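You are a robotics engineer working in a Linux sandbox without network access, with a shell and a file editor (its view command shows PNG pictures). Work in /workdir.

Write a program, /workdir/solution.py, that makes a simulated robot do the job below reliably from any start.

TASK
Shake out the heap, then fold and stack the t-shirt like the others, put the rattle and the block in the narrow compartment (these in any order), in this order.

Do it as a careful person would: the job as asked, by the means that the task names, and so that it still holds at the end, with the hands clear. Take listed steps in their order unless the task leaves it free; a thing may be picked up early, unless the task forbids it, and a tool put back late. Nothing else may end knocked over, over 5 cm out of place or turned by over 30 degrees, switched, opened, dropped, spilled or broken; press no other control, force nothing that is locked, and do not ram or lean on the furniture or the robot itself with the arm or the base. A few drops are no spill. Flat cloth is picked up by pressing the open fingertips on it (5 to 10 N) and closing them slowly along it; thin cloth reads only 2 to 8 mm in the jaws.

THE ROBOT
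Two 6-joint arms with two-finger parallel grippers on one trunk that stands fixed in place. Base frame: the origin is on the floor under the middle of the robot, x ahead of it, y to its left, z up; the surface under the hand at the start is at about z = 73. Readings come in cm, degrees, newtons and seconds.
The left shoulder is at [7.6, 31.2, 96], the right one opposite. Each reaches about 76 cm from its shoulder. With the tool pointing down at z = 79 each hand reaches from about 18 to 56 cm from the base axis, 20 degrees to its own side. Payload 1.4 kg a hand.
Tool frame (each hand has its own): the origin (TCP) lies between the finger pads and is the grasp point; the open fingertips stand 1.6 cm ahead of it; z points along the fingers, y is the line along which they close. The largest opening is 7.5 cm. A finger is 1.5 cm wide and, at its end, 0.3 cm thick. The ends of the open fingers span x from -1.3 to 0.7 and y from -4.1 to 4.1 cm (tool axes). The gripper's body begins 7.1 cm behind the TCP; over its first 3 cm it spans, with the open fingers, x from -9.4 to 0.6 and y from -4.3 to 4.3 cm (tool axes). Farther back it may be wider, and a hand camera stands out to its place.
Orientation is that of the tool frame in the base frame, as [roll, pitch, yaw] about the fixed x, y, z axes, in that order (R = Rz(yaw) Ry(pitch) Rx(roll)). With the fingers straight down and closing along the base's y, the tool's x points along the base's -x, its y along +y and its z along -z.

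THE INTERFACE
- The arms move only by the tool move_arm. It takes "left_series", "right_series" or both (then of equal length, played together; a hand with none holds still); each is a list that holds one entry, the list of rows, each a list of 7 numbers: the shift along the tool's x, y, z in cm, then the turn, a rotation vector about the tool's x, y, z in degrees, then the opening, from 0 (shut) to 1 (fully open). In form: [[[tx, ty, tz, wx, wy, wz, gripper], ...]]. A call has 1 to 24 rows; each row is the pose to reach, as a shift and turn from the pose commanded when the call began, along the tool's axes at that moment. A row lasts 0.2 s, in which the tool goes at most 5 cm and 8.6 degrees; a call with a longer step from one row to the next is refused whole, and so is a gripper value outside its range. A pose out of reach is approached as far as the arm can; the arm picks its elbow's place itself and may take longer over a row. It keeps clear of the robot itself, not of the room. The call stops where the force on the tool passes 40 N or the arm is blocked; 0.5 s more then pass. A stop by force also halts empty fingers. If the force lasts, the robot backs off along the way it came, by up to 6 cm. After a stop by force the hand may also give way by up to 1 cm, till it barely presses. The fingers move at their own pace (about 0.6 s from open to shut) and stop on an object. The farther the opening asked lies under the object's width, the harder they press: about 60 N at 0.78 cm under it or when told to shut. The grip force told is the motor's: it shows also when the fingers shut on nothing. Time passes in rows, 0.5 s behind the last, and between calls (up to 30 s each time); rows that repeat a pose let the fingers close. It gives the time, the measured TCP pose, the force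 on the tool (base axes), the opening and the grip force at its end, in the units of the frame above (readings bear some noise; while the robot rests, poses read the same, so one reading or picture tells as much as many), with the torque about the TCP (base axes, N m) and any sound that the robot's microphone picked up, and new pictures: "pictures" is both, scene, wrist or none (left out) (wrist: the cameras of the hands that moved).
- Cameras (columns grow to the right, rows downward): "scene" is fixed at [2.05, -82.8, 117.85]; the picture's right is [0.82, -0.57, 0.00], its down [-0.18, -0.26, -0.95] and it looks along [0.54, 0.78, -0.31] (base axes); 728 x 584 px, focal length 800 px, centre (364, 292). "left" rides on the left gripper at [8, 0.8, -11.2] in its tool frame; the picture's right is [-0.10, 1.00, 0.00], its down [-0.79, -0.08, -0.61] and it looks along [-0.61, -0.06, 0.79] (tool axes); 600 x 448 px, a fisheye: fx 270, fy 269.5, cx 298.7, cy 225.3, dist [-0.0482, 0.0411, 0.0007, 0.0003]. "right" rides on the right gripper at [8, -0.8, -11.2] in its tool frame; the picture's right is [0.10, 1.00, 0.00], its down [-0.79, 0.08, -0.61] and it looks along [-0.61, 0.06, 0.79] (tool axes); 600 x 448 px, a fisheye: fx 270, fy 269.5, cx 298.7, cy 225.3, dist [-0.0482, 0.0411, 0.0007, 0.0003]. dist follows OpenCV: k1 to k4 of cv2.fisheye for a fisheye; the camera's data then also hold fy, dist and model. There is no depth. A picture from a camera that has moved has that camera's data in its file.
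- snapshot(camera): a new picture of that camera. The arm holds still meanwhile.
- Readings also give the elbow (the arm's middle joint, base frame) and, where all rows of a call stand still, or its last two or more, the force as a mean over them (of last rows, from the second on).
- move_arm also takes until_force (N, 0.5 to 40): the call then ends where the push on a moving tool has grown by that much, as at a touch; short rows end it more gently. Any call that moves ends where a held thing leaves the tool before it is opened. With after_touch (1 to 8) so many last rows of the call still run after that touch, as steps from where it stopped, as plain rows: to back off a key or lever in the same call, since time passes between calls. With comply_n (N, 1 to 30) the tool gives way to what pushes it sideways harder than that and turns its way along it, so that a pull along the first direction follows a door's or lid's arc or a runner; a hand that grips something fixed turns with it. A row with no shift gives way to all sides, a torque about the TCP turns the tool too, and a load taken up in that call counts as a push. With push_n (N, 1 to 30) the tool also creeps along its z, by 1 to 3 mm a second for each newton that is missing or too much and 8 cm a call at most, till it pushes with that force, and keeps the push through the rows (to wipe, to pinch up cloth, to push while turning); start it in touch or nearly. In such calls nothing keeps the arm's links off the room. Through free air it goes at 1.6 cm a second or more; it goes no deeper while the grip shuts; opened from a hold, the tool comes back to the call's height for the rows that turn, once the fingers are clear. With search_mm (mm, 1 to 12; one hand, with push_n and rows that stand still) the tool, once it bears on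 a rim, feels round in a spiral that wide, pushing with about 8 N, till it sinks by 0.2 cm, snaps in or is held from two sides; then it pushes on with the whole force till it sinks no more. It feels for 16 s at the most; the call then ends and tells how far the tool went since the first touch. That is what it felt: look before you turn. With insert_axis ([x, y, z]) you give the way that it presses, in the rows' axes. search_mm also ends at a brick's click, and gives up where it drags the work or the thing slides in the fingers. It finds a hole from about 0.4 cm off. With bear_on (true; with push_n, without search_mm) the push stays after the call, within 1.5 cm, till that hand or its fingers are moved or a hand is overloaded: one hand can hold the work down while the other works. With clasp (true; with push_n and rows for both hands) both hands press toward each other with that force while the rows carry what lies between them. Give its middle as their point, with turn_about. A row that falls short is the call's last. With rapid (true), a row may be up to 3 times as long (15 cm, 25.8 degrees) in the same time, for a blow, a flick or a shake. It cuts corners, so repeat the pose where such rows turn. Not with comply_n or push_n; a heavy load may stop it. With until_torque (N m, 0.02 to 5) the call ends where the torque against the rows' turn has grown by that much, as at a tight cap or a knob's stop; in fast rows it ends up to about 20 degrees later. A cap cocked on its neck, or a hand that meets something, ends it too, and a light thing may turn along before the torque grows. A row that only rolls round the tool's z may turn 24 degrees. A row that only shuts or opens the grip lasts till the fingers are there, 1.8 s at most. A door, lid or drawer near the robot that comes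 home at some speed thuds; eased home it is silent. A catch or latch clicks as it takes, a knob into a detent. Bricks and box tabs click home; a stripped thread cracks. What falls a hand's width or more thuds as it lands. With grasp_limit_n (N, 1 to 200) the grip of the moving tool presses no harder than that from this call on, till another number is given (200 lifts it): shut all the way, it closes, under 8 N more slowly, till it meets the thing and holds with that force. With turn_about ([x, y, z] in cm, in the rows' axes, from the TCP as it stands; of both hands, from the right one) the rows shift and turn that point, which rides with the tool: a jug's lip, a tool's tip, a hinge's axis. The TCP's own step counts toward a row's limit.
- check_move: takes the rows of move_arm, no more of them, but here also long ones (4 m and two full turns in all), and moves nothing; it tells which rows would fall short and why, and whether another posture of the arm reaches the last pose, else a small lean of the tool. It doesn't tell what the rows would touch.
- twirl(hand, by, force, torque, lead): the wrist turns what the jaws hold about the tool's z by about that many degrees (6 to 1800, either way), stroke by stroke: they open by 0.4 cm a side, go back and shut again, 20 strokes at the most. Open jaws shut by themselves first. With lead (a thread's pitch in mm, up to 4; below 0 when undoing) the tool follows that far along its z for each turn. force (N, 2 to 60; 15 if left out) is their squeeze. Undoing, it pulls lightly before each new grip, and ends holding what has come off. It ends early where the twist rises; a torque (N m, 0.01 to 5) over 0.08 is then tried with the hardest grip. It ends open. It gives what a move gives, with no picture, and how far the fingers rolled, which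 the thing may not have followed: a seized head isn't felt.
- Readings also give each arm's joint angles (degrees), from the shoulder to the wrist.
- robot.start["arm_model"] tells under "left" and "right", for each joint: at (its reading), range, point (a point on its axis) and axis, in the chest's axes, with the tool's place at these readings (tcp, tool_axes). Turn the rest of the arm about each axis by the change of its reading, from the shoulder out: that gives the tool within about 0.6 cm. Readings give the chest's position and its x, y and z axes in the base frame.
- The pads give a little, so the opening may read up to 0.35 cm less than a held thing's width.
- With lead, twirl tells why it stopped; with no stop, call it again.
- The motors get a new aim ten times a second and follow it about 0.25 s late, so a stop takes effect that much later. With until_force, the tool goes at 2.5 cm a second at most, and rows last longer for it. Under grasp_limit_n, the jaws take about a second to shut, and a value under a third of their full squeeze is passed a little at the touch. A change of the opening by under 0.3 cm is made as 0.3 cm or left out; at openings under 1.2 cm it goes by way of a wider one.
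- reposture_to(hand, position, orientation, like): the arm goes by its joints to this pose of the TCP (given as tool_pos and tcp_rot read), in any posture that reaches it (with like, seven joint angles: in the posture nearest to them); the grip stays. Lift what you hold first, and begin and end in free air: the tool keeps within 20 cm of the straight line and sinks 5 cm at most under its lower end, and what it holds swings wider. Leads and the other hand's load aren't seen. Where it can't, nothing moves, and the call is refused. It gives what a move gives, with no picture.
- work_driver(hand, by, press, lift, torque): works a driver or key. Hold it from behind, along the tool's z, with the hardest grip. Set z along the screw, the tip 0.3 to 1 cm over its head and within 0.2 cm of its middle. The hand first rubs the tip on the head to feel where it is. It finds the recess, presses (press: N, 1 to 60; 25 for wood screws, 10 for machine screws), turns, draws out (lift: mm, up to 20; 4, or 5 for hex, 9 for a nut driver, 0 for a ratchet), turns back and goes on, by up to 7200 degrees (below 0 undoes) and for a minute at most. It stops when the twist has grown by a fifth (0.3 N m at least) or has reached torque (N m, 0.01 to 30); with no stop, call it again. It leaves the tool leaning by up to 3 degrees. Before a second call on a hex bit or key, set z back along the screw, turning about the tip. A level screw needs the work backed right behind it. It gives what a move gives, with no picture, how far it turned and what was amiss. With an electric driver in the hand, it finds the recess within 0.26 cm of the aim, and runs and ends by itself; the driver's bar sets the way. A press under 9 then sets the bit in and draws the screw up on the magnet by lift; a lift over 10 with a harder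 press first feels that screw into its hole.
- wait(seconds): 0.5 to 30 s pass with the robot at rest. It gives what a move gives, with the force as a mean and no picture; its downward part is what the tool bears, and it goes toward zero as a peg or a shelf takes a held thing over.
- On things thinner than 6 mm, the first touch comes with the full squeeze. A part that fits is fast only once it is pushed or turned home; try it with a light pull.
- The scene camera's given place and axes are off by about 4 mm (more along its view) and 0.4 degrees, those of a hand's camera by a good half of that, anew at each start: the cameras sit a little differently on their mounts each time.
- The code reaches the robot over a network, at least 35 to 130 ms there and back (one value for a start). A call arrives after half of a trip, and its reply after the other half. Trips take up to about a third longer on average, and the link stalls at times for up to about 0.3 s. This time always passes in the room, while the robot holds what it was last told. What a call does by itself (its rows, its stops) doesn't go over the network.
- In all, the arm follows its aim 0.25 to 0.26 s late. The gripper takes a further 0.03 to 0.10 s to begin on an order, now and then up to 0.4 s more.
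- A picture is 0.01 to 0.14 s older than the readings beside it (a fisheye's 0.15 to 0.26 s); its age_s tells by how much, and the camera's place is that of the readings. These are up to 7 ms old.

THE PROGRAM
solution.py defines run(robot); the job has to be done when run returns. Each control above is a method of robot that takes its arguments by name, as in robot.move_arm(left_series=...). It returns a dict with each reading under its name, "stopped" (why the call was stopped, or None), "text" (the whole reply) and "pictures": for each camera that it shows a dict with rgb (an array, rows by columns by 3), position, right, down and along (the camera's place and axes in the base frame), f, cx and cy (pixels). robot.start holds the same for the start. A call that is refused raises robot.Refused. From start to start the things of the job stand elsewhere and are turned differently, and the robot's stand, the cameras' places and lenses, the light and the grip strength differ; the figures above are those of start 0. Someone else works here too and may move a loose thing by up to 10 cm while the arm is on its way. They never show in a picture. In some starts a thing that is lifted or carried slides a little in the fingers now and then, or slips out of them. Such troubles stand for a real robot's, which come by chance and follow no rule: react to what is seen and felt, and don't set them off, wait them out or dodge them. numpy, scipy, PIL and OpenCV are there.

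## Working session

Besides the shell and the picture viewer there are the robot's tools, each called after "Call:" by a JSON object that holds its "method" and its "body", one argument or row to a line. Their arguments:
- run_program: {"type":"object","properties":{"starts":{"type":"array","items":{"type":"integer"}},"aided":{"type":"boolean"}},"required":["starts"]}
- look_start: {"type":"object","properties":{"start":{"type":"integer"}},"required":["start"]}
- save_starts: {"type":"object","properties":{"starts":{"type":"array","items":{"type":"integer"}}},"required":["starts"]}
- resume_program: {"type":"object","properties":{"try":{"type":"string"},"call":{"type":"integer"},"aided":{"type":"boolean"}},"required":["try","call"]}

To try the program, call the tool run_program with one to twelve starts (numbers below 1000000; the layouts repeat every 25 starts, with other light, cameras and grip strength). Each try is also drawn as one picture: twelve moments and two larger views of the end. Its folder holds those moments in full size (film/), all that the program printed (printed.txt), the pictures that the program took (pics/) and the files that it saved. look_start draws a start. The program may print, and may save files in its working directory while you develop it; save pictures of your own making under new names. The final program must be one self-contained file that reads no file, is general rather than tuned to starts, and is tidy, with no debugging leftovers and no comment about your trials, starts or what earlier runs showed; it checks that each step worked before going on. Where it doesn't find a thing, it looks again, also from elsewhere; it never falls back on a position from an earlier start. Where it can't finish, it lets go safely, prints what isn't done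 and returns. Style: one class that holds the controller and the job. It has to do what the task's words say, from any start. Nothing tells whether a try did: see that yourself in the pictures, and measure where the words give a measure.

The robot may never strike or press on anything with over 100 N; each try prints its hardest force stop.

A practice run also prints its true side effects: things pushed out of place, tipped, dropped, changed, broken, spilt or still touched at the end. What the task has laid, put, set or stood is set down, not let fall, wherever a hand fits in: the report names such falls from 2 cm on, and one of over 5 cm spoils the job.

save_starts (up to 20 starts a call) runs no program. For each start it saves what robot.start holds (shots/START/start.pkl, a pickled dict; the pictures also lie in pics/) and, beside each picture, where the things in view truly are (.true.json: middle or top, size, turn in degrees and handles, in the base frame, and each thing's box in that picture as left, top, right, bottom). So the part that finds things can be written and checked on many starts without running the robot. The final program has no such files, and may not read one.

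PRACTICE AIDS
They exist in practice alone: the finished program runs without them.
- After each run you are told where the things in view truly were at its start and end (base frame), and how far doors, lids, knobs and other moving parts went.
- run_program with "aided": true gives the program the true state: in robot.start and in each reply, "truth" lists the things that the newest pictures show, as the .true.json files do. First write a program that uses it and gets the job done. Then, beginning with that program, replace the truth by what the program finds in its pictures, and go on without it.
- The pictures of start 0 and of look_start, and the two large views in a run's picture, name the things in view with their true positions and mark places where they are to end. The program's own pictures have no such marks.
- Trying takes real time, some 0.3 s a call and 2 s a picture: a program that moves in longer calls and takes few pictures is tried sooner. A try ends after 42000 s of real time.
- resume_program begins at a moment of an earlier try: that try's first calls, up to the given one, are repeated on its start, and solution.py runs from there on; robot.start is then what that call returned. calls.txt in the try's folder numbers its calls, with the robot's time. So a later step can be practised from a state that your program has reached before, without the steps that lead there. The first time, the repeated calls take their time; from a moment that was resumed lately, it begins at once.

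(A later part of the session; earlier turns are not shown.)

View /tmp/v.png

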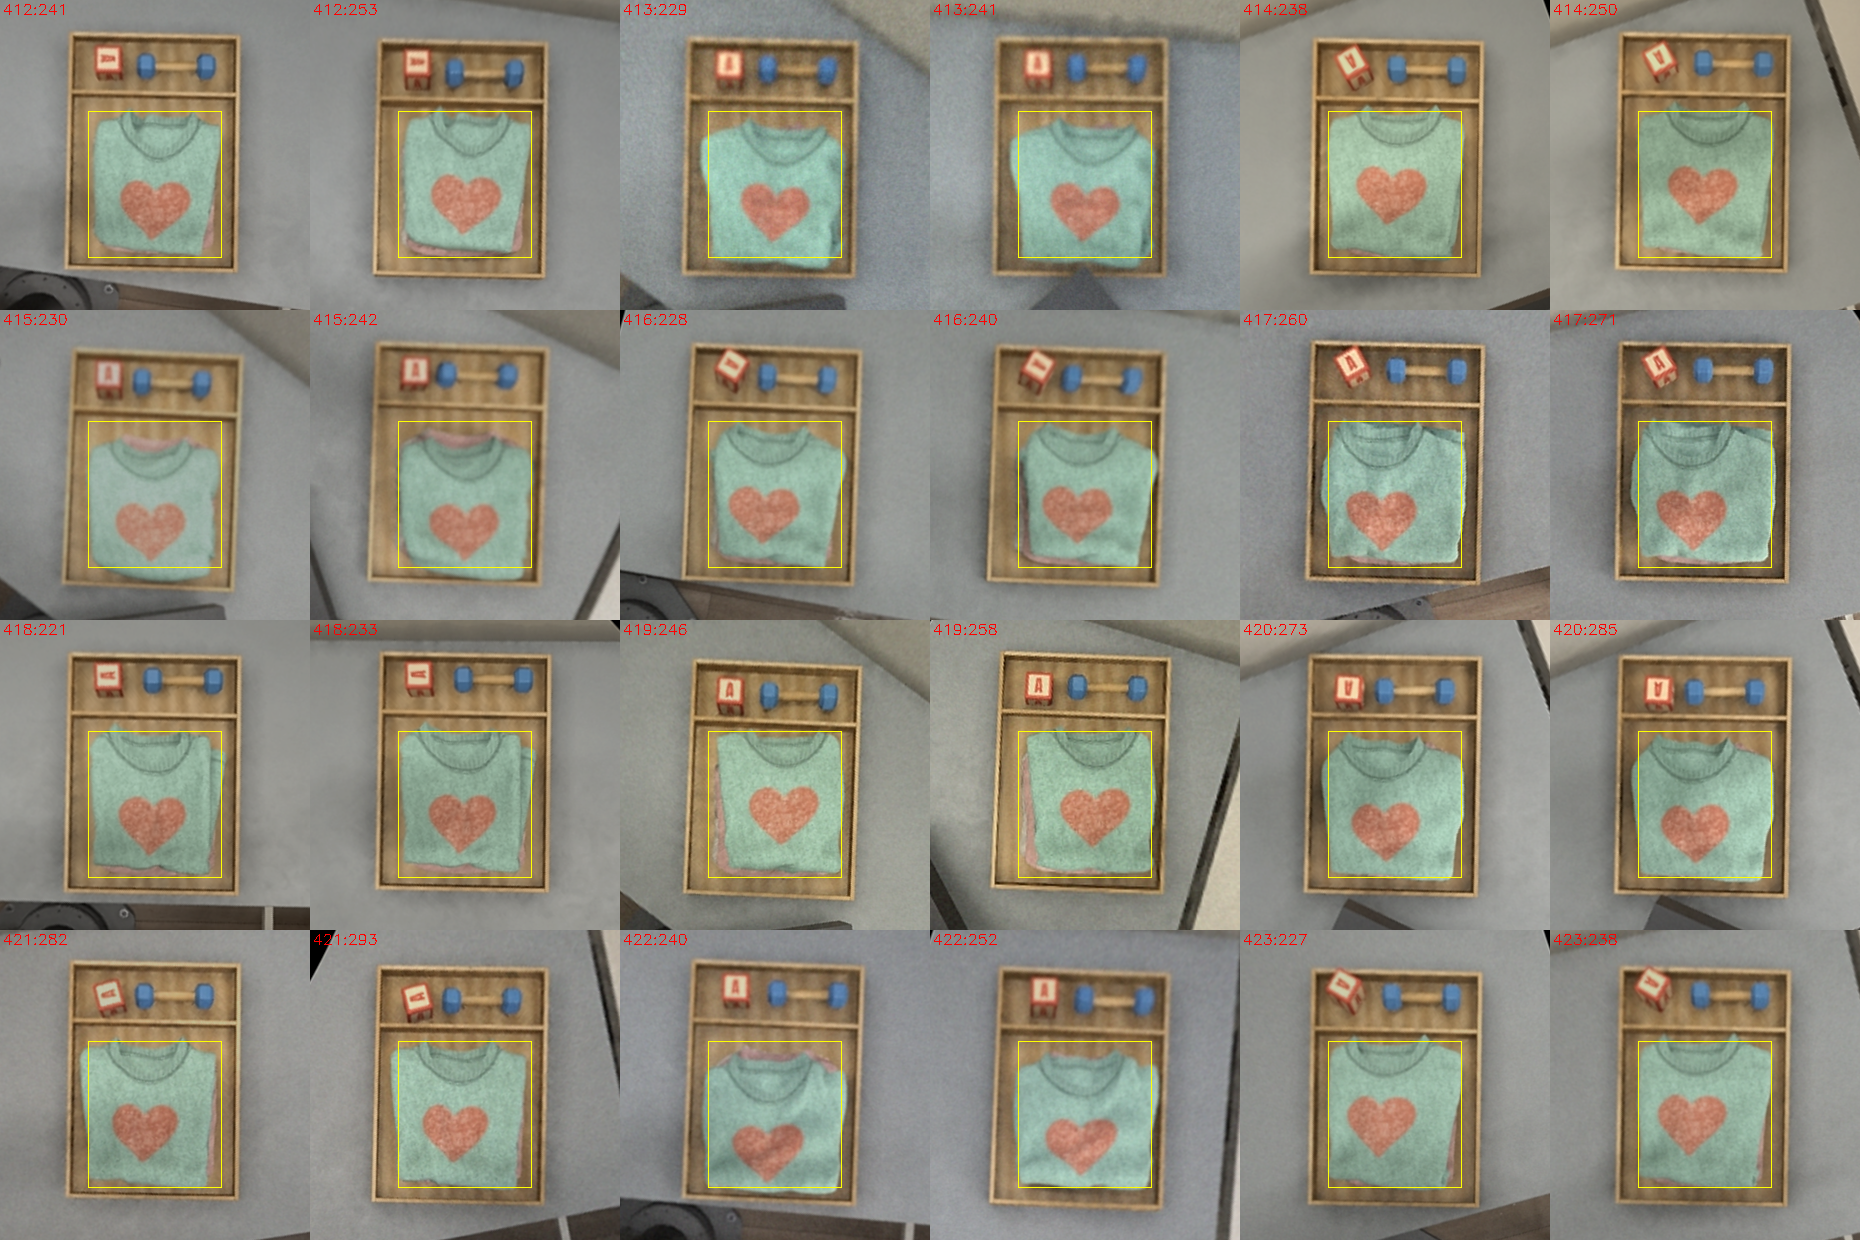

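View /workdir/runs/036_start421/film.png

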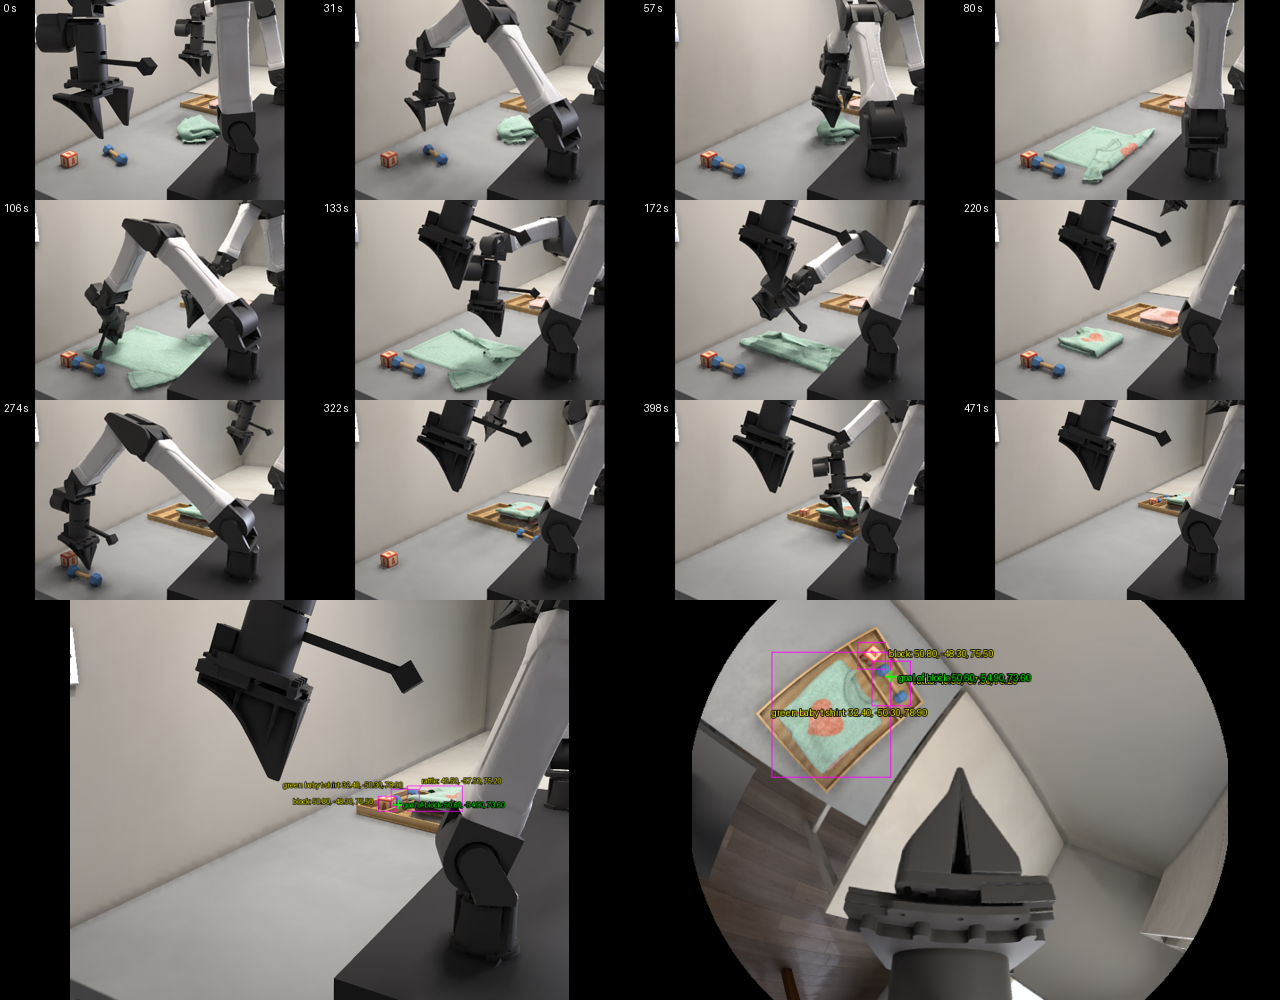

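```bash
cd /workdir; sed -n 900,1300p solution.py
```

```text
        self.note_toys(views)

    # ---- Planning ----

    @staticmethod
    def spare_reach(hand, points, closing=None, limit=74.0):
        """How much farther or nearer points could lie: for carrying, or for a pinch that closes along a direction."""
        out = at(points - ROOT[hand], 0)
        if closing is not None:
            limit = 52 + 15.5 * np.minimum(np.abs((unit(out) * left_of(closing)).sum(-1)) + 0.2, 1)
        return np.min([limit - length(out), length(out) - 19, outside(points, *BEAM_OUTLINE) - 7], 0)

    def plan_tray(self, bundle):
        """Where the tray has to stand for both hands to reach its pile, and how strained that is."""
        shifts = np.stack(combinations(np.arange(-24, 45, 1.5), np.arange(-24, 49, 1.5), [0]), 1)
        tray = self.tray[0] + shifts, toward(max(azimuth(self.tray[1]), min(azimuth(bundle[1]) - 45, -10)))
        rim = corners(*tray, TRAY_SIZE)
        margins = [self.spare_reach(hand, spot(tray, -6.2 * SIDE[hand], PILE_IN_TRAY + ahead), limit=limit)
                   for hand in HANDS for ahead, limit in ((11.5, 74.5), (-5, 72))]
        margins += [58 - length(spot(tray, TOYS["rattle"].place, COMPARTMENT_IN_TRAY) - ROOT["right"]),
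                    outside(spot(tray, 0, PILE_IN_TRAY), *BEAM_OUTLINE) - 14,
                    5 - outside(rim, *self.table, TABLE_SIZE).max(0), self.from_wall(rim).min(0),
                    outside(rim, *bundle, PILE_SIZE).min(0) - 2.5,
                    outside(corners(*bundle, PILE_SIZE)[:, None], *tray, TRAY_SIZE).min(0) - 2.5]
        cost = strain(margins) + 0.01 * length(shifts)
        return cost.min(), (tray[0][cost.argmin()], tray[1])

    def plan_shirt(self):
        """Where to lay the shirt: the middle of its hem and the direction of its collar."""
        right, ahead, angle = combinations(np.arange(-36, 25, 1.5), np.arange(-8, 7, 1.0), range(110, 261, 5))
        along = toward(angle)
        shirt = spot(self.table, right, ahead, 0) - 19 * along, along
        edge = spot(shirt, *SHIRT.T[..., None])
        margins = [1.5 - outside(edge, *self.table, TABLE_SIZE).max(0), self.from_wall(edge).min(0) - 2.5,
                   self.from_wall(spot(shirt, 0, -4)) - 2,
                   -outside(spot(shirt, 0, 39), *self.table, TABLE_SIZE),
                   outside(edge, *BEAM_OUTLINE).min(0) - 3,
                   self.spare_reach("left", spot(shirt, 3, 6), limit=70),
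                   self.spare_reach("right", spot(shirt, 16, 30), limit=71),
                   (220 - angle + azimuth(spot(shirt, -6, 18) - ROOT["right"])) / 4]
        for hand in HANDS:
            side = SIDE[hand]
            cuff = 23 * side - 1.6
            margins += [self.spare_reach(hand, spot(shirt, cuff, -1), limit=78),
                        self.from_wall(spot(shirt, cuff, -1)),
                        self.spare_reach(hand, spot(shirt, cuff, 25), limit=70),
                        self.spare_reach(hand, spot(shirt, 6 * side, 3.3), limit=70.5)]
            margins += [self.spare_reach(hand, spot(shirt, 6 * side + x, y), along) for x, y in ((0, 18), (-2, 36))]
            margins += [np.max([self.spare_reach(either, point, left_of(along)) for either in HANDS], 0)
                        for point in (spot(shirt, 21 * side, 27), spot(shirt, 14 * side, 4.5))]
        moving_tray = np.minimum(strain([outside(edge, *self.tray, TRAY_SIZE).min(0) - 4]), 1)
        cost = strain(margins) + moving_tray + 0.004 * np.abs(angle - 180)
        best = np.argsort(cost)[:60]
        cost = cost[best] + [self.plan_tray((shirt[0][i] + 9.5 * along[i], along[i]))[0] for i in best]
        return shirt[0][best[cost.argmin()]], along[best[cost.argmin()]]

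    def plan_aside(self, shirt):
        """The nearest place along the table at which the tray leaves the fingers room around the shirt."""
        tray = self.tray[0] - np.outer([0, *range(5, 26)], left_of(self.table[1])), self.tray[1]
        gap = outside(spot(shirt, *SHIRT.T[..., None]), *tray, TRAY_SIZE).min(0)
        enough = (gap > 8) | (gap[0] > 5) | (outside(tray[0], *self.table, TABLE_SIZE) > -14) | (gap == gap[-1])
        return tray[0][enough.argmax()], tray[1]

    # ---- The shirt ----

    def lower(self, goals):
        """Come down on the table from above, till the fingertips press with a few newtons."""
        rows = {}
        for hand, (tip, _) in goals.items():
            out = at(tip - ROOT[hand], 0)
            beyond = min(2.7, 0.047 * length(out)) * (UP + 0.6 * unit(out))
            descent = np.r_[np.outer([4, 1.8, 0.9, 0.4, 0], UP), -np.outer([0.25, 0.7, 1], beyond)]
            tips = at(tip, TABLE_Z + 0.2) + descent
            readings = self.room(hand, tips, np.array([self.pose(hand)[1]] * len(tips)))[0]
            rows[hand] = [(ROOT[hand] + tip, rot) for tip, rot in map(forward, readings)]
        self.send(rows)
        for hand in goals:
            if self.reading[hand + "_force"][2] > 22:
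                self.send({hand: [rows[hand][-3]]})

    def pinch_poses(self, grips, opening, lean):
        """Poses for grips, and their cost. A grip is (point, way inward, closing azimuth, slack).

        With a way of unit length the inner fingertip comes down on the point; with a short one the jaws' middle does.
        """
        outward = {hand: -grip[1] * opening * JAWS / 2 for hand, grip in grips.items()}
        rots, cost = self.choose({hand: self.level(at(point, TABLE_Z + 0.2), closing, slack, lean, outward[hand])
                                  for hand, (point, _, closing, slack) in grips.items()})
        poses = {hand: (grips[hand][0] + rot[:, 1] * (rot[:, 1] @ outward[hand]), rot) for hand, rot in rots.items()}
        return poses, cost

    def pinch(self, grips, opening, lean, least=0.14):
        """Pinch cloth, and again farther in where the jaws hold less than they should. Returns the hands' poses."""
        goals, cost = self.pinch_poses(grips, opening, lean)
        if cost > NO_ROOM:
            raise RuntimeError("the shirt is out of reach")
        self.opening.update(dict.fromkeys(grips, opening))
        self.reach({hand: (at(tip, TABLE_Z + 7.5), rot) for hand, (tip, rot) in goals.items()})
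        empty = list(grips)
        for again in range(3):
            if again:
                self.opening.update(dict.fromkeys(empty, opening))
                goals.update({hand: (goals[hand][0] + 0.8 * unit(grips[hand][1]), goals[hand][1]) for hand in empty})
                self.trace([{hand: (at(goals[hand][0], TABLE_Z + 5), goals[hand][1]) for hand in empty}])
            self.lower({hand: goals[hand] for hand in empty})
            self.jaws(empty, 0.0)
            empty = [hand for hand in grips if self.width(hand) < least * (1 - again / 5)]
            if not empty:
                return {hand: (at(tip, TABLE_Z + 0.5), rot) for hand, (tip, rot) in goals.items()}
        raise RuntimeError("the cloth could not be pinched")

    def shake(self, hands, swing):
        """Swing the hands quickly to and fro."""
        self.send({hand: [(self.aim[hand][0] + k * swing, self.aim[hand][1]) for k in (1, -1, 1, -1, 0)]
                   for hand in hands}, rapid=True)

    def release(self, ways, opening):
        """Open the jaws and draw each hand out of the cloth, along its way as far as it can, and then up."""
        self.jaws(ways, opening)
        try:
            self.trace([{hand: (self.pose(hand)[0] + way + unit(way) * more + rise * UP, self.pose(hand)[1])
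                         for hand, way in ways.items()} for more, rise in ((0, 0.8), (2, 3.5), (2, 10))], 3)
        except RuntimeError:
            self.shift(ways, 10 * UP - sum(ways.values()) / len(ways))
        self.shake_off(ways)

    def shake_off(self, hands):
        """Make sure that no cloth clings to the raised fingers."""
        for _ in range(4):
            self.jaws(hands, 0.0)
            hands = [hand for hand in hands if self.width(hand) > 0.05]
            if not hands:
                return
            self.jaws(hands, 0.75)
            self.shake(hands, 6 * UP)
        raise RuntimeError("the cloth clings to a finger")

    def turn_over(self, held, targets, height, tilt):
        """Carry pinched cloth in an arc to its targets, or else back. Returns the direction in which it went."""
        way = unit(at(sum(targets[hand] - held[hand][0] for hand in held), 0))
        try:
            self.trace([{hand: (tip + (targets[hand] - tip) * (1 - np.cos(t)) / 2 + height * np.sin(t) * UP,
                                about(left_of(way) * tilt * t / np.pi) @ rot) for hand, (tip, rot) in held.items()}
                        for t in np.linspace(0, np.pi, 9)[1:]], 2.8)
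        except RuntimeError:
            if max(length(self.measured(hand) - targets[hand]) for hand in held) > 3:
                self.trace([{hand: (tip + rise * UP, rot) for hand, (tip, rot) in held.items()}
                            for rise in (4, 1)], 2.8)
                raise
        return way

    def pass_over(self, grip, pull):
        """With the right hand, draw a piece of the shirt toward the left one, which can't reach it."""
        tip, rot = self.pinch({"right": grip}, 0.45, 10)["right"]
        self.trace([{"right": (tip + pull * t + 1.2 * UP, rot)} for t in (0.2, 1)], 2.5)
        self.release({"right": 1.5 * unit(pull)}, 0.4)

    def heap_grips(self):
        """Grips on the two tips that stick out farthest from the heap toward either hand."""
        cloth = self.see_cloth(ring(at(self.heap, 75), 16), 74, ["right"])
        angles = np.arange(-60, 61, 2)
        ways = toward(azimuth(self.table[1]) + 108 + angles)
        way = ways[np.argmax(np.ptp(cloth @ ways.T, axis=0) - (angles / 35) ** 2)]
        left, right = farthest(cloth, way), farthest(cloth, -way)
        way = unit(left - right)
        cuff = cloth[length(cloth - left - 1.7 * left_of(way)) < 3].mean(0) - 0.5 * way
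        inward = -toward(azimuth(way) + 22)
        return {"left": (cuff, inward, azimuth(inward), 90),
                "right": (right + 1.75 * way - 0.45 * left_of(way), 0.1 * way, azimuth(way) + 80, 45)}

    def pick_heap(self):
        """Take the heap by both sleeves, after passing the left one over if the left hand can't reach it."""
        for _ in range(3):
            grips = self.heap_grips()
            cuff, inward, _, _ = grips["left"]
            if length(cuff - ROOT["left"]) < 65:
                break
            pull = unit(unit(at(ROOT["left"] - cuff, 0)) - 0.5 * inward) * (length(cuff - ROOT["left"]) - 59)
            self.pass_over(grips["left"], pull)
            self.heap = self.heap + pull / 2
        held = self.pinch(grips, 0.55, 15, 0.17)
        self.heap = None
        return held

    def pick_sleeves(self, shirt):
        """Take a badly laid shirt by its outermost ends, to shake it out once more."""
        cloth, grips = self.see_shirt(shirt), {}
        for hand in HANDS:
            out = spot((0, shirt[1]), 0.97 * SIDE[hand], 0.26, 0)
            grips[hand] = cloth[length(cloth - farthest(cloth, out)) < 3.7].mean(0), -out, azimuth(out), 90
        return self.pinch(grips, 0.55, 15)

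    def shake_out(self, held, shirt):
        """Hold the shirt up by its sleeves, shake it, and lay it down from the hem to the shoulders."""
        span, middle = held["left"][0] - held["right"][0], (held["left"][0] + held["right"][0]) / 2
        across = -left_of(shirt[1])
        swivel = wrap(azimuth(across) - azimuth(span))
        rots = {hand: tool(azimuth(rot[:, 1]) - 98 + swivel, 10) for hand, (_, rot) in held.items()}

        def station(half, ahead, z, *more):
            tips = {hand: self.within_reach(hand, spot(shirt, half * SIDE[hand] - 1.6, ahead, z)) for hand in HANDS}
            best, _ = self.choose({hand: self.bent(hand, [tip + shift for shift in (0, *more)], rots[hand], across)
                                   for hand, tip in tips.items()})
            return {hand: (tips[hand], best[hand]) for hand in HANDS}

        rise = [{hand: (at(middle + (spot(shirt, 0, 21) - middle) * t, z)
                        + SIDE[hand] * max(half, length(span) / 2) * toward(azimuth(span) + swivel * t),
                        turn("z", swivel * t) @ held[hand][1]) for hand in HANDS}
                for t, z, half in ((0, 84, 0), (0.3, 97, 13.5), (0.7, 105, 16))]
        swing = 4 * shirt[1]
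        self.trace(rise + [station(max(19, length(span) / 2), 21, 109), station(23, 21, 109, swing, -swing)])
        half = length(self.measured("left") - self.measured("right")) / 2
        self.shake(HANDS, swing)
        laying = (-3, 103.5), (-2.3, 99), (1.5, 90.7), (15.5, 77), (24.5, 74)
        self.trace([station(half, ahead, z) for ahead, z in laying], 3.5)
        if min(map(self.width, HANDS)) < 0.05:
            raise RuntimeError("a sleeve slipped out of the fingers")
        self.release({hand: 0.3 * SIDE[hand] * across for hand in HANDS}, 0.5)

    def see_shirt(self, shirt, z=73.5):
        return self.see_cloth(spot(shirt, *SHIRT.T), z)

    @staticmethod
    def align(cloth, frame, levels):
        """A frame moved to the cloth's rear end, and midway between its sides as they run at these levels."""
        for _ in range(2):
            x, y = within(frame, cloth)
            rear = np.percentile(y[np.abs(x - np.median(x)) < 8], 0.7)
            levels = [level for level in levels if np.any(np.abs(y - rear - level) < 0.5)]
            middles = [np.percentile(x[np.abs(y - rear - level) < 0.5], [0, 100]).mean() for level in levels]
            slope = np.clip(np.polyfit(levels, middles, 1)[0], -0.12, 0.12)
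            offset = np.median(middles - slope * np.array(levels))
            frame = spot(frame, offset, rear, 0), unit(frame[1] - left_of(frame[1]) * slope)
        return frame

    def brush(self, shirt, strokes, deeper):
        """Hold the shirt down near its hem with the left hand, and sweep its flaps open with the right."""
        yaw, lean = combinations(range(-120, 121, 10), range(18, 47, 4))
        cost = 0.3 * np.abs(yaw) + np.abs(lean - 42)
        hold = spot(shirt, 3, 5.5, TABLE_Z + 0.2)
        points = {"left": nearer(hold, ROOT["left"], 66.5), "right": spot(shirt, *strokes[0].start, strokes[0].z)}
        if length(points["left"] - hold) > 4.5:
            raise RuntimeError("the shirt lies out of the left hand's reach")
        sideways = {hand: tool(azimuth(shirt[1]) + 100 * SIDE[hand] + yaw, lean) for hand in HANDS}
        rots, _ = self.choose({hand: ([point, point + 6 * UP], sideways[hand], cost) for hand, point in points.items()})
        self.opening = dict.fromkeys(HANDS, 0.0)
        self.reach({hand: (points[hand] + 6 * UP, rots[hand]) for hand in HANDS})
        self.lower({"left": (points["left"], rots["left"])})
        with suppress(RuntimeError):
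            for stroke in strokes:
                stations = [{"right": (spot(shirt, *place, stroke.z - deeper + rise), rots["right"])}
                            for place, rises in ((stroke.start, (5, 0.8, 0)), (stroke.end, (0, 6))) for rise in rises]
                self.trace(stations[:2], 3.5)
                self.trace(stations[2:], 2.5)
        self.trace([{"right": (spot(shirt, *place, TABLE_Z + 8), rots["right"])}
                    for place in (strokes[-1].end, (-8, 27))])
        self.shift(["left"], 9 * UP)

    def covers(self, cloth, shirt, places, slack=0.5):
        """Whether there is cloth at these places of the shirt's frame, as far as they lie on the table."""
        points = spot(shirt, *np.transpose(places))
        on_table = outside(points, *self.table, TABLE_SIZE) < -1
        return all(length(cloth - point).min() < slack for point in points[on_table])

    def smooth(self, shirt):
        """Stroke the laid shirt toward its collar and its sleeves till it lies open. Returns its frame."""
        cloth, strokes = self.see_shirt(shirt), STROKES[:3]
        if not self.covers(cloth, shirt, [(8, 8), (-8, 8), (8, 18), (-8, 18)]):
            raise RuntimeError("the shirt did not fall open")
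        shirt = self.align(cloth, shirt, range(3, 15))
        for deeper, slack in ((0, 0.5), (0.15, 2), (0.25, 3.5)):
            self.brush(shirt, strokes, deeper)
            cloth = self.see_shirt(shirt)
            shirt = self.align(cloth, shirt, range(3, 19))
            if not self.covers(cloth, shirt, [(11, 3), (-11, 3), (11, 16), (-11, 16)]):
                break
            strokes = [stroke for stroke in STROKES if not self.covers(cloth, shirt, stroke.opens, slack)]
            if not strokes:
                return shirt
        raise RuntimeError("the shirt does not lie open")

    def spread(self, shirt):
        """Shake the shirt out and lay it flat. Returns its frame."""
        self.shake_out(self.pick_sleeves(shirt) if self.heap is None else self.pick_heap(), shirt)
        return self.smooth(shirt)

    def fold_edge(self, point, inward, target, opening, height):
        """Fold an edge of the shirt over, with the hand that gets at it best."""
        grip = point, inward, azimuth(inward), 30
        costs = {hand: self.pinch_poses({hand: grip}, opening, 10)[1] + abs(length(target - ROOT[hand]) - 40)
                 for hand in HANDS}
        hand = min(HANDS, key=costs.get)
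        way = self.turn_over(self.pinch({hand: grip}, opening, 10), {hand: target}, height, 48)
        self.release({hand: way * (1 + height / 6)}, 0.3)

    @staticmethod
    def face_collar(cloth, shirt):
        """The shirt's frame, turned toward the notch of its collar if the outline shows that."""
        x, y = within(shirt, cloth)
        places, span = np.arange(-4, 4.1, 0.25), np.arange(-6, 6.1, 0.25)
        top = np.array([[np.max(y[np.abs(x - place - step) < 0.2], initial=0) for step in span] for place in places])
        (slopes, _), misfit = np.polyfit(span, (top - np.interp(np.abs(span), *COLLAR_OUTLINE.T)).T, 1, full=True)[:2]
        best = misfit.argmin()
        offset = places[best] if misfit[best] < 0.08 * len(span) and abs(slopes[best]) < 0.25 else -1
        return shirt[0], unit(36 * shirt[1] - offset * left_of(shirt[1]))

    def fold_sleeve(self, shirt, cloth, side):
        """Carry a sleeve across the chest, which folds that side of the shirt in."""
        out = spot((0, shirt[1]), 0.97 * side, -0.26, 0)
        chest = (np.abs(within(shirt, cloth)[1] - 27) < 2) & (outside(cloth, *self.table, TABLE_SIZE) < -1.5)
        point = farthest(cloth[chest], out, 2) - 2.6 * out
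        x, y = within(shirt, point)
        crease, slant, z = (8.8, 2.8, 75.8) if side > 0 else (-8.6, 2.3, 75.2)
        self.fold_edge(point, -out, spot(shirt, 2 * crease - x, y + slant, z), 0.5, 0.7 * (abs(x) - 8))

    def fold_hem(self, strip, cloth, side):
        """Fold in a corner of the hem that has not come over with the sleeve."""
        x, y = within(strip, cloth)
        edge, out = np.max(side * x[y < 13]), -side * left_of(strip[1])
        level = max(4.5, y[(y < 13) & (side * x > min(8.3, edge - 1.5))].mean())
        point = farthest(cloth[np.abs(y - level) < 0.7], out) - 3.2 * out
        travel = np.interp(edge, [9, 10.5, 11.7, 13.5], [4, 4.9, 6.3, 7.2])
        self.fold_edge(point, -out, at(point - travel * out, 74.6), 0.7, 3.5)

    def fold_sides(self, shirt):
        """Fold in the sleeves, then the sides near the hem, till a straight strip is left. Returns its points."""
        for step in range(8):
            cloth = self.see_shirt(shirt, 73.8)
            x, y = within(shirt, cloth)
            if np.ptp(y) < 31 or abs(y.min()) > 6:
                raise RuntimeError("the shirt is crumpled")
            chest = x[np.abs(y - 26) < 3]
            sleeves = [side for side in (-1, 1) if np.max(side * chest) > 14]
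            widths = {side: np.percentile(side * (x[y < y.min() + 13] - chest.mean()), 99.7) for side in (1, -1)}
            wider, slack = max(widths, key=widths.get), 0.8 * max(0, step - 3)
            if sleeves:
                self.fold_sleeve(self.face_collar(cloth, shirt), cloth, sleeves[0])
            elif max(widths[wider] - 10.5, sum(widths.values()) - 17.3) > slack:
                self.fold_hem((spot(shirt, chest.mean(), y.min()), shirt[1]), cloth, wider)
            else:
                return cloth
        raise RuntimeError("the shirt's sides stick out")

    @staticmethod
    def axis(cloth, along):
        """The frame at the rear end of an oblong of cloth, and its length."""
        for _ in range(2):
            y = cloth @ along
            rear, front = cloth[y < y.min() + 7.5].mean(0), cloth[y > y.max() - 7.5].mean(0)
            along = unit(front - rear)
        y = (cloth - rear) @ along
        return (rear + along * y.min(), along), np.ptp(y)

    @staticmethod
    def end_grips(cloth, frame, insets, level, margin, toe):
        """Grips on an oblong's rear corners, a margin inside its sides at this level, turned in by the angle toe."""
        x, y = within(frame, cloth)
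        sides, grips = np.percentile(x[np.abs(y - level) < 0.5], [0, 100]) + [margin, -margin], {}
        for hand, side, inset in zip(HANDS, sides, insets):
            closing = azimuth(frame[1]) - toe * SIDE[hand]
            grips[hand] = spot(frame, side, y[np.abs(x - side) < 0.5].min() + inset), toward(closing), closing, 30
        return grips

    def fold(self, shirt):
        """Fold the sides in and the shoulders onto the hem, so that the collar shows. Returns the bundle's frame."""
        for again in range(3):
            cloth = self.fold_sides(shirt)
            top = self.align(cloth, (shirt[0], -shirt[1]), range(7, 33))
            grips = self.end_grips(cloth, top, (3.8, 3.8), 5.3, 2.2, 20)
            if again == 2 or self.pinch_poses({"left": grips["left"]}, 0.65, 33)[1] < NO_ROOM / 2:
                break
            pull = unit(at(ROOT["left"] - grips["left"][0], 0))
            self.pass_over((grips["left"][0], -pull, azimuth(pull), 90), 4 * pull)
        held = self.pinch(grips, 0.65, 33, 0.19)
        size = within(top, cloth)[1].max()
        x, y = within(top, np.array([held[hand][0] for hand in HANDS]))
        targets = spot(top, 1.02 * x + 0.2, 14.6 + size / 2 - np.maximum(y - y.min() - 1.5, 0), 76.2)
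        way = self.turn_over(held, dict(zip(HANDS, targets)), 11, 0)
        self.release(dict.fromkeys(HANDS, 3.3 * way + 0.3 * UP), 0.4)
        return spot(top, 0, size - PILE_SIZE[0] / 2), top[1]

    def see_bundle(self, bundle, z):
        return self.see_cloth(at(corners(*bundle, PILE_SIZE + 6), z), z)

    def stack(self, bundle, pile):
        """Lift the bundle by the corners of its fold and lay it on the pile, collar first."""
        cloth = self.see_bundle(bundle, 74.5)
        fold, size = self.axis(cloth, bundle[1])
        if abs(size - PILE_SIZE[0]) > 6 or outside(cloth, *self.tray, TRAY_SIZE).min() < -2:
            raise RuntimeError("no folded shirt lies beside the tray")
        held = self.pinch(self.end_grips(cloth, fold, (4.4, 4.7), 3.5, 2.5, 0), 0.9, 33, 0.5)
        hang, across = 15.5, left_of(pile[1])
        sides = {hand: within(fold, self.measured(hand))[0] for hand in HANDS}
        swivel = wrap(azimuth(pile[1]) - azimuth(fold[1]))
        lift = [{hand: (tip + fold[1] * hang * ahead + rise * UP, rot) for hand, (tip, rot) in held.items()}
                for ahead, rise in ((0.07, 0.42 * hang), (0.34, 0.82 * hang), (0.8, hang), (0.5, hang + 9.5))]
        lay = [{hand: self.within_reach(hand, spot(pile, sides[hand] - 0.5, 10.35 - hang * np.cos(t) + np.sin(t) ** 2,
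                                                   79 + 0.93 * hang * np.sin(t))) for hand in HANDS}
               for t in np.radians([85, 70, 50, 30, 15, 0])]
        rots, _ = self.choose({hand: self.bent(hand, [lay[-1][hand], lay[-3][hand]], turn("z", swivel) @ rot, across)
                               for hand, (_, rot) in held.items()})
```

```bash
cd /workdir; sed -n 1300,1681p solution.py
```

```text
                               for hand, (_, rot) in held.items()})
        start, end = spot(fold, 0, 1.2 + 0.5 * hang), spot(pile, 0, 12)
        frames = {t: (start + (end - start) * t, toward(azimuth(fold[1]) + swivel * t)) for t in (0.33, 0.67, 1)}
        carry = [{hand: (spot(frame, sides[hand], 0, 83.6 + hang - t),
                         about(t * rotation_vector(rots[hand] @ rot.T)) @ rot) for hand, (_, rot) in held.items()}
                 for t, frame in frames.items()]
        self.trace(lift + carry, 3)
        self.trace([{hand: (tips[hand], rots[hand]) for hand in HANDS} for tips in lay], 2.5)
        self.settle(lay[-1])
        self.release({hand: 0.6 * SIDE[hand] * across - 1.8 * pile[1] for hand in HANDS}, 0.45)
        self.stacked = True

    @staticmethod
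    def pushes(cloth, edge, again):
        """Start and end points for pushing in what sticks out ahead of an edge of the pile, given as a flat frame."""
        x, y = within(edge, cloth)
        beyond = {place: np.max(y[np.abs(x - place) < 2.6], initial=0) for place in (-7, -2.3, 2.3, 7)}
        z = PILE_Z - 0.6
        return [(spot(edge, place, out + 2, z), spot(edge, place, 0.2 - 0.6 * again, z + 0.5 * again))
                for place, out in beyond.items() if out > 0.8]

    def tuck(self, pushes):
        """Push an edge of the shirt in with the shut fingers of the hand that gets at it best."""
        yaw, lean = combinations(range(0, 360, 15), range(1, 46, 4))
        points = [*pushes[0], *pushes[-1], pushes[-1][0] + 7 * UP, pushes[0][0] + 7 * UP]
        costs = {hand: np.abs(lean - 13) + abs(length(points[0] - ROOT[hand]) - 40) for hand in HANDS}
        choices = [self.choose({hand: (points, tool(yaw, lean), costs[hand])}) for hand in HANDS]
        rots, cost = min(choices, key=lambda choice: choice[1])
        if cost < 200:
            [(hand, rot)] = rots.items()
            self.opening[hand] = 0.0
            self.reach({hand: (points[-1], rot)})
            way = [start + (end - start) * t + rise * UP for start, end in pushes
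                   for t, rise in ((0, 3), (0, 0.6), (0, 0), (0.8, 0), (1, 0), (0.4, 0.3), (0.2, 3))]
            self.trace([{hand: (tip, rot)} for tip in way + [way[-1] + 4 * UP]], 1.5)

    def square_up(self, pile):
        """Push in the edges of the stacked shirt that stick out over those of the pile."""
        offset = pile[0] - self.tray[0]
        for again in range(4):
            view = self.find_tray()
            pile = self.tray[0] + offset, pile[1]
            off = outside(GRID, *pile, PILE_SIZE)
            [mask] = self.from_above(view, PILE_Z + 1.2, view.cloth)
            cloth = GRID[grown(off < 0, morph(mask & (off < 8), cv2.MORPH_OPEN, 1))]
            if len(cloth) < 100 * CELLS_PER_CM ** 2:
                raise RuntimeError("the shirt is not on the pile")
            ways = toward(azimuth(pile[1]) + np.array([-90, 90, 0, 180]))
            edges = [(pile[0] + way * half, way) for way, half in zip(ways, PILE_SIZE[[1, 1, 0, 0]] / 2)]
            overhangs = np.array([within(edge, cloth)[1].max() for edge in edges])
            lopsided = overhangs > overhangs[[1, 0, 3, 2]] + 1
            wanted = (overhangs > 1.2 + 0.15 * again) & (lopsided | (again == 0))
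            todo = [self.pushes(cloth, edge, again) for edge, push in zip(edges, wanted) if push]
            if again == 3 or not any(todo):
                break
            for pushes in filter(None, todo):
                with suppress(*self.troubles):
                    self.attempt(self.tuck, pushes, tries=1)
        if np.abs(overhangs).max() > 2.5:
            raise RuntimeError("the shirt's edges are off those of the pile")

    # ---- The tray ----

    def find_tray(self):
        """Look at the tray afresh. Returns the view of it."""
        view = self.view_of(at(corners(*self.tray, TRAY_SIZE + 6), RIM_Z), ["right"])
        tray = self.see_tray([view]) or self.see_tray(self.survey())
        if tray is None:
            raise RuntimeError("the tray is not in view")
        self.tray = tray[0], tray[1] * np.sign(tray[1] @ self.tray[1])
        return view

    def clear_of_beam(self, tray, leeway, swivels=(0,)):
        """A place within leeway of the given one at which the stack stays best clear of the robot's beam."""
        radius, angle, swivel = combinations(np.linspace(0, leeway, 8), range(0, 360, 15), swivels)
        moved = tray[0] + radius[:, None] * toward(angle), toward(azimuth(tray[1]) + swivel)
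        stack = perimeter(corners(spot(moved, 0, PILE_IN_TRAY), moved[1], PILE_SIZE), 40)
        shift = self.tray_shift(moved, tray)
        cost = (shift + shift ** 2 / (leeway + 1) + 1e4 * (shift > leeway + 0.01) + 0.15 * np.abs(swivel)
                + 3 * (np.maximum(1 - outside(stack, *BEAM_OUTLINE), 0) ** 2).sum(0)
                + 40 * np.maximum(1.2 - self.from_wall(corners(*moved, TRAY_SIZE)).min(0), 0))
        return moved[0][cost.argmin()], moved[1][cost.argmin()]

    @staticmethod
    def tray_shift(tray, other):
        """How far the tray's middle, or the pile in it, lies from where it does at another place."""
        return np.maximum(*(length(spot(tray, 0, ahead) - spot(other, 0, ahead)) for ahead in (0, PILE_IN_TRAY)))

    def tray_path(self, start, goal):
        """Places of the tray on a way that bends round the robot's beam."""
        shift, swivel = goal[0] - start[0], wrap(azimuth(goal[1]) - azimuth(start[1]))
        return [self.clear_of_beam((start[0] + shift * t, toward(azimuth(start[1]) + swivel * t)),
                                   length(shift) * t * (1 - t) * 1.5) for t in np.linspace(0, 1, 6)]

    def slide_tray(self, goal):
        """Slide the tray by a side of its rim."""
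        shift, swivel = goal[0] - self.tray[0], wrap(azimuth(goal[1]) - azimuth(self.tray[1]))
        path, options = self.tray_path(self.tray, goal), []
        for right, ahead in ((-12.1, 13.5), (12.1, 13.5), (-12.1, 4), (12.1, 4), (-12.1, -7), (12.1, -7)):
            tips = [spot(tray, right, ahead, 74.3) for tray in path]
            points, rots, cost = self.level(tips[0], azimuth(self.tray[1]) + 90, 0, 10)
            cost = cost + self.crowding("right", [tips[-1], tips[-1] + 7 * UP], turn("z", swivel) @ rots)
            rots, cost = self.choose({"right": (points, rots, cost)})
            lever = abs((tips[0] - self.tray[0]) @ left_of(unit(shift)))
            cost += lever + (ahead < 9) * (15 + 100 * self.stacked) + 10 * (right > 0)
            if self.heap is not None:
                cost += 30 * max(0, 17 - length(tips[0] - self.heap))
            options.append((cost, tips, rots["right"]))
        cost, tips, rot = min(options, key=lambda option: option[0])
        if cost > NO_ROOM:
            raise RuntimeError("the tray is out of reach")
        self.opening["right"] = 0.42
        self.reach({"right": (tips[0] + 9 * UP, rot)})
        self.trace([{"right": (tips[0] + 3 * UP, rot)}], 3)
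        self.settle({"right": tips[0] + 3 * UP})
        self.shift(["right"], -3 * UP, step=1.5)
        self.jaws(["right"], 0.0)
        if 0.3 < self.width("right") < 1.5:
            self.tray = None
            try:
                self.trace([{"right": (tip, turn("z", swivel * t) @ rot)}
                            for tip, t in zip(tips[1:], np.arange(1, 6) / 5)], 2)
                self.settle({"right": at(tips[-1], self.measured("right")[2])})
            finally:
                self.tray = goal[0] + at(self.measured("right") - tips[-1], 0), goal[1]
        self.jaws(["right"], 0.33)
        self.shift(["right"], 9 * UP)

    def bring_tray(self, goal, tolerance):
        """Slide the tray till it is seen to stand at the goal. Returns the last view of it."""
        for slides in range(5):
            if slides:
                self.slide_tray(goal)
            view = self.find_tray()
            if max(length(self.tray[0] - goal[0]), 15 * length(self.tray[1] - goal[1])) < tolerance * (1 + slides / 5):
                return view
        raise RuntimeError("the tray did not get to its place")

    # ---- The toys ----

    def toy_grips(self, name, hand):
        """Fingertip points, rotations and costs of the ways in which a hand can take a toy."""
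        middle, along = self.toys[name]
        sides, rolls = ((0, 180), (-20, 0, 20)) if name == "rattle" else ((0, 90, 180, 270), (0,))
        side, off, lean, roll = combinations(sides, range(-40, 41, 10), range(-20, 65, 7), rolls)
        yaw = azimuth(along) + side + off
        rots = about(toward(yaw) * roll[:, None]) @ tool(yaw, lean)
        spans = rots[:, :, 1] * TOYS[name].opening * JAWS / 2
        tips = at(middle + 1.2 * rots[:, :, 2], np.maximum(TOYS[name].grip_z, TABLE_Z + 0.15 + np.abs(spans[:, 2:])))
        cost = (0.5 * np.abs(lean - 10) + off ** 2 / 20 + np.abs(roll)
                + self.crowding(hand, [tips, hover(tips, rots), tips + 8 * UP], rots))
        fingers = middle + np.array([spans, -spans])
        cost += 60 * np.maximum(1.5 - np.abs(outside(fingers, *self.tray, TRAY_SIZE)).min(0), 0)
        for other in self.toys.keys() - {name}:
            cost += 60 * np.maximum(2 - outside(fingers, *self.toys[other], TOYS[other].size).min(0), 0)
        return tips, rots, cost

    def easiest(self, names):
        """The toy that a hand gets at best."""
        return min(names, key=lambda name: min(self.toy_grips(name, hand)[2].min() for hand in HANDS))

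    def plan_carry(self, name, hand, places):
        """The best way for a hand to take a toy to one of the places (point, azimuths or None, cost).

        A plan holds its cost, the hand's poses for gripping and for letting go, and how the toy then lies.
        """
        tips, rots, cost = self.toy_grips(name, hand)
        best, plans = np.argsort(cost)[:60], []
        for place, angles, extra in places:
            grip, angle, roll = combinations(best, range(0, 360, 20) if angles is None else angles,
                                             (-20, -10, 0, 10, 20) if name == "rattle" else (0,))
            held_along = azimuth(rots[grip][:, :, 1]) - 90
            turns = about(toward(angle) * roll[:, None]) @ turn("z", angle - held_along)
            down, there = place + turns @ (tips[grip] - self.toys[name][0])[..., None] @ [1], turns @ rots[grip]
            total = (cost[grip] + extra + np.abs(roll) + 100 * np.abs(there[:, 2, 1]) ** 2
                     + self.crowding(hand, [down, down + 10 * UP], there))
            i = total.argmin()
            plans.append(SimpleNamespace(cost=total[i], grip=(tips[grip[i]], rots[grip[i]]),
                                         down=(down[i], there[i]), result=(place, toward(angle[i]))))
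        return min(plans, key=lambda plan: plan.cost)

    def search_toys(self, names):
        """Look over the table, stretch by stretch and from other places, till these toys are found."""
        for right in (-13, 13, -40, 40):
            if not set(names) <= self.toys.keys():
                self.toys.update(self.see_toys(self.view_of(ring(spot(self.table, right, 0), 22)), None))
        for sweep in (0, 1):
            if not set(names) <= self.toys.keys():
                self.note_toys(self.survey(sweep))

    def find_toy(self, name):
        """Look for a toy where it was last known to be, and then everywhere."""
        last = self.toys.pop(name, None)
        if last is not None:
            self.toys.update(self.see_toys(self.view_of(ring(last[0], 17)), None))
        self.search_toys([name])
        if name not in self.toys:
            raise RuntimeError(f"the {name} was not found")

    def carry_toy(self, name, places):
        """Pick a toy up and set it down at one of the places."""
        for _ in range(5):
            plans = {hand: self.plan_carry(name, hand, places) for hand in HANDS}
            hand = min(HANDS, key=lambda hand: plans[hand].cost)
            if plans[hand].cost > NO_ROOM:
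                raise RuntimeError(f"the {name} is out of reach")
            tip, rot = plans[hand].grip
            self.opening[hand] = 1.0
            self.reach({hand: (hover(tip, rot), rot)})
            seen = self.see_toys(self.look([hand])[0], None).get(name)
            if seen is None or length(seen[0] - self.toys[name][0]) > 3:
                self.find_toy(name)
                continue
            self.toys[name] = seen
            plan = self.plan_carry(name, hand, places)
            if plan.cost < NO_ROOM and self.take_toy(name, hand, *plan.grip):
                break
            self.find_toy(name)
        else:
            raise RuntimeError(f"the {name} could not be picked up")
        tip, rot = plan.down
        self.travel({hand: (at(tip, max(81, self.ground(tip, 12) + 5)), rot)}, 81.5)
        self.toys[name] = plan.result
        self.set_down(hand, tip, rot)

    def set_down(self, hand, tip, rot):
        """Lower a held toy in small steps till it bears the hand, and let it go."""
        self.trace([{hand: (tip + 4.5 * UP, rot)}], 3)
        self.settle({hand: tip + 4.5 * UP})
        free = max(0, self.measured(hand)[2] - self.pose(hand)[0][2])
        for drop in (2.7, 0.6, 0.6, 0.5, 0.4):
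            self.shift([hand], -drop * UP, step=1.0)
            if self.measured(hand)[2] - self.pose(hand)[0][2] > free + 0.75:
                break
        self.jaws([hand], min(1.0, (self.width(hand) + 1.6) / JAWS))
        self.shift([hand], 2 * UP - 2 * rot[:, 2], 12 * UP - 2 * rot[:, 2], step=3)

    def take_toy(self, name, hand, tip, rot):
        """Grip a toy and lift it. Returns whether it is held."""
        self.opening[hand] = TOYS[name].opening
        near = (tip + hover(tip, rot)) / 2
        self.trace([{hand: (hover(tip, rot), rot)}, {hand: (near, rot)}])
        self.settle({hand: near})
        self.shift([hand], tip - near, step=1.0)
        if self.measured(hand)[2] < tip[2] + 2:
            self.jaws([hand], 0.0)
        held = self.opening[hand] == 0 and abs(self.width(hand) - TOYS[name].width) < 0.6
        if not held:
            self.jaws([hand], TOYS[name].opening)
        self.shift([hand], 8 * UP, step=2)
        return held and self.width(hand) > 0.7

    def free_places(self, name, taken, wanted):
        """Places for a toy on the bare table, away from its edges and the taken rectangles, and near a point."""
        right, ahead = combinations(range(-52, 53, 2), range(-19, 18, 2))
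        points = spot(self.table, right, ahead, MIDDLE_Z[name])
        taken = taken + [(*toy, TOYS[other].size) for other, toy in self.toys.items() if other != name]
        gap = np.min([outside(points, *area) for area in taken + [(*self.tray, TRAY_SIZE), BEAM_OUTLINE]], 0)
        brink = np.minimum(TABLE_SIZE[1] / 2 - np.abs(right), TABLE_SIZE[0] / 2 + ahead)
        places = []
        for hand in HANDS:
            cost = (15 * np.maximum(TOYS[name].size[0] / 2 + 5 - gap, 0) + 0.3 * length(points - wanted)
                    + 3 * np.maximum(np.abs(length(points - ROOT[hand]) - 38) - 12, 0)
                    + 0.4 * np.maximum(16 - brink, 0) ** 2)
            places += [(points[i], None, cost[i]) for i in np.argsort(cost)[:12:4]]
        return places

    def make_room(self, shirt):
        """Set aside the toys that lie where the shirt or the tray will be, and the tray if it is in the way."""
        aside, near = self.plan_aside(shirt), self.plan_tray((spot(shirt, 0, 9.5), shirt[1]))[1]
        taken = [(spot(shirt, 0, 10), shirt[1], (20, 32)), (spot(shirt, 0, 28), shirt[1], (22, 48)),
                 (self.heap, self.table[1], (22, 24))]
        taken += [(*tray, TRAY_SIZE) for tray in self.tray_path(aside, near)]
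        self.search_toys(TOYS)
        names = [name for name, toy in self.toys.items()
                 if min(outside(corners(*toy, TOYS[name].size), *area).min() for area in taken) < 3]
        while names:
            name = self.easiest(names)
            self.carry_toy(name, self.free_places(name, taken, self.toys[name][0]))
            names.remove(name)
        if length(aside[0] - self.tray[0]) > 3:
            self.bring_tray(aside, 2)

    def packed(self, name):
        """Whether a toy was last seen wholly inside the narrow compartment."""
        compartment = spot(self.tray, 0, COMPARTMENT_IN_TRAY), self.tray[1], (7.7, 23.4)
        ends = TOYS[name].size[:2] - 3.5
        return name in self.toys and outside(corners(*self.toys[name], ends), *compartment).max() < -0.5

    def pack_toy(self, name):
        """Put a toy into the compartment, by way of the table between the arms if no hand reaches both."""
        swivels = np.array([90, -90] if name == "rattle" else [-30, -15, 0, 15, 30, 165, 180, 195])
        for _ in range(2):
            angles = azimuth(self.tray[1]) + swivels
            places = [(spot(self.tray, TOYS[name].place, COMPARTMENT_IN_TRAY, MIDDLE_Z[name] + 0.6), angles, 0)]
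            if min(self.plan_carry(name, hand, places).cost for hand in HANDS) < 130:
                break
            self.carry_toy(name, self.free_places(name, [], ROOT["right"] + 38 * toward(40)))
        self.carry_toy(name, places)
        self.toys.update(self.see_toys(self.find_tray(), None))

    def pack_toys(self):
        """Put the toys that are still outside into the compartment, and check that both lie in it."""
        self.search_toys(TOYS)
        for _ in TOYS:
            loose = [name for name in self.toys if not self.packed(name)]
            if loose:
                self.pack_toy(self.easiest(loose))
        for name in TOYS:
            if not self.packed(name):
                raise RuntimeError(f"the {name} is not in the compartment")

    # ---- The job ----

    def let_go(self):
        """Set down whatever the hands hold, open them and raise them."""
        holding = {hand: self.pose(hand) for hand in HANDS if self.opening[hand] == 0 and self.width(hand) > 0.01}
        if holding:
            with suppress(*self.troubles):
                self.trace([{hand: (at(tip, min(tip[2], self.ground(tip, 2) + 1.5)), rot)
                             for hand, (tip, rot) in holding.items()}], 2.5)
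        for hand in holding:
            with suppress(*self.troubles):
                self.jaws([hand], min(1.0, (self.width(hand) + 2.5) / JAWS))
        for hand in HANDS:
            with suppress(*self.troubles):
                self.shift([hand], max(0, 82 - self.pose(hand)[0][2]) * UP, step=2.5)
            with suppress(*self.troubles):
                self.ease(hand)
        with suppress(*self.troubles):
            self.shift(HANDS, 7 * UP)

    def attempt(self, step, *arguments, tries=4):
        """Do a step; where it fails, let go and begin it anew."""
        for left in reversed(range(tries)):
            try:
                return step(*arguments)
            except self.troubles as trouble:
                print(f"Trouble in {step.__name__.replace('_', ' ')}: {trouble}.")
                self.let_go()
                if not left:
                    raise

    def stack_shirt(self):
        """Shake out the heap, fold the shirt and lay it on the pile."""
        shirt = self.plan_shirt()
        self.attempt(self.make_room, shirt)
        bundle = self.attempt(self.fold, self.attempt(self.spread, shirt, tries=3), tries=3)
        pile = self.see_pile(self.attempt(self.bring_tray, self.plan_tray(bundle)[1], 2))
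        self.attempt(self.stack, bundle, pile, tries=3)
        self.attempt(self.square_up, pile, tries=2)

    def fill_compartment(self):
        self.attempt(self.find_tray, tries=2)
        self.attempt(self.pack_toys, tries=6)

    def return_tray(self):
        """Slide the tray back to where it stood, as far as the stack's height allows."""
        goal = self.clear_of_beam(self.home, 3.3, range(-21, 22, 3))
        self.attempt(self.bring_tray, goal, min(1.3, 4 - self.tray_shift(goal, self.home)), tries=2)
        if self.stacked and outside(perimeter(corners(*self.pile(), PILE_SIZE), 80), *BEAM_OUTLINE).min() < -1.5:
            print("Not done: keeping the shirt clear of the robot (the tray's place lies under its beam).")

    def work(self):
        """Do the job part by part, and tell what is left undone."""
        try:
            self.attempt(self.take_stock, tries=2)
        except self.troubles as trouble:
            print(f"Not done: the whole job ({trouble}).")
            return
        for part, what in ((self.stack_shirt, "folding and stacking the shirt neatly"),
                           (self.fill_compartment, "putting the toys in the compartment"),
                           (self.return_tray, "putting the tray back")):
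            try:
                part()
            except self.troubles as trouble:
                print(f"Not done: {what} ({trouble}).")
                self.let_go()


def run(robot):
    GiftPacker(robot).work()
```

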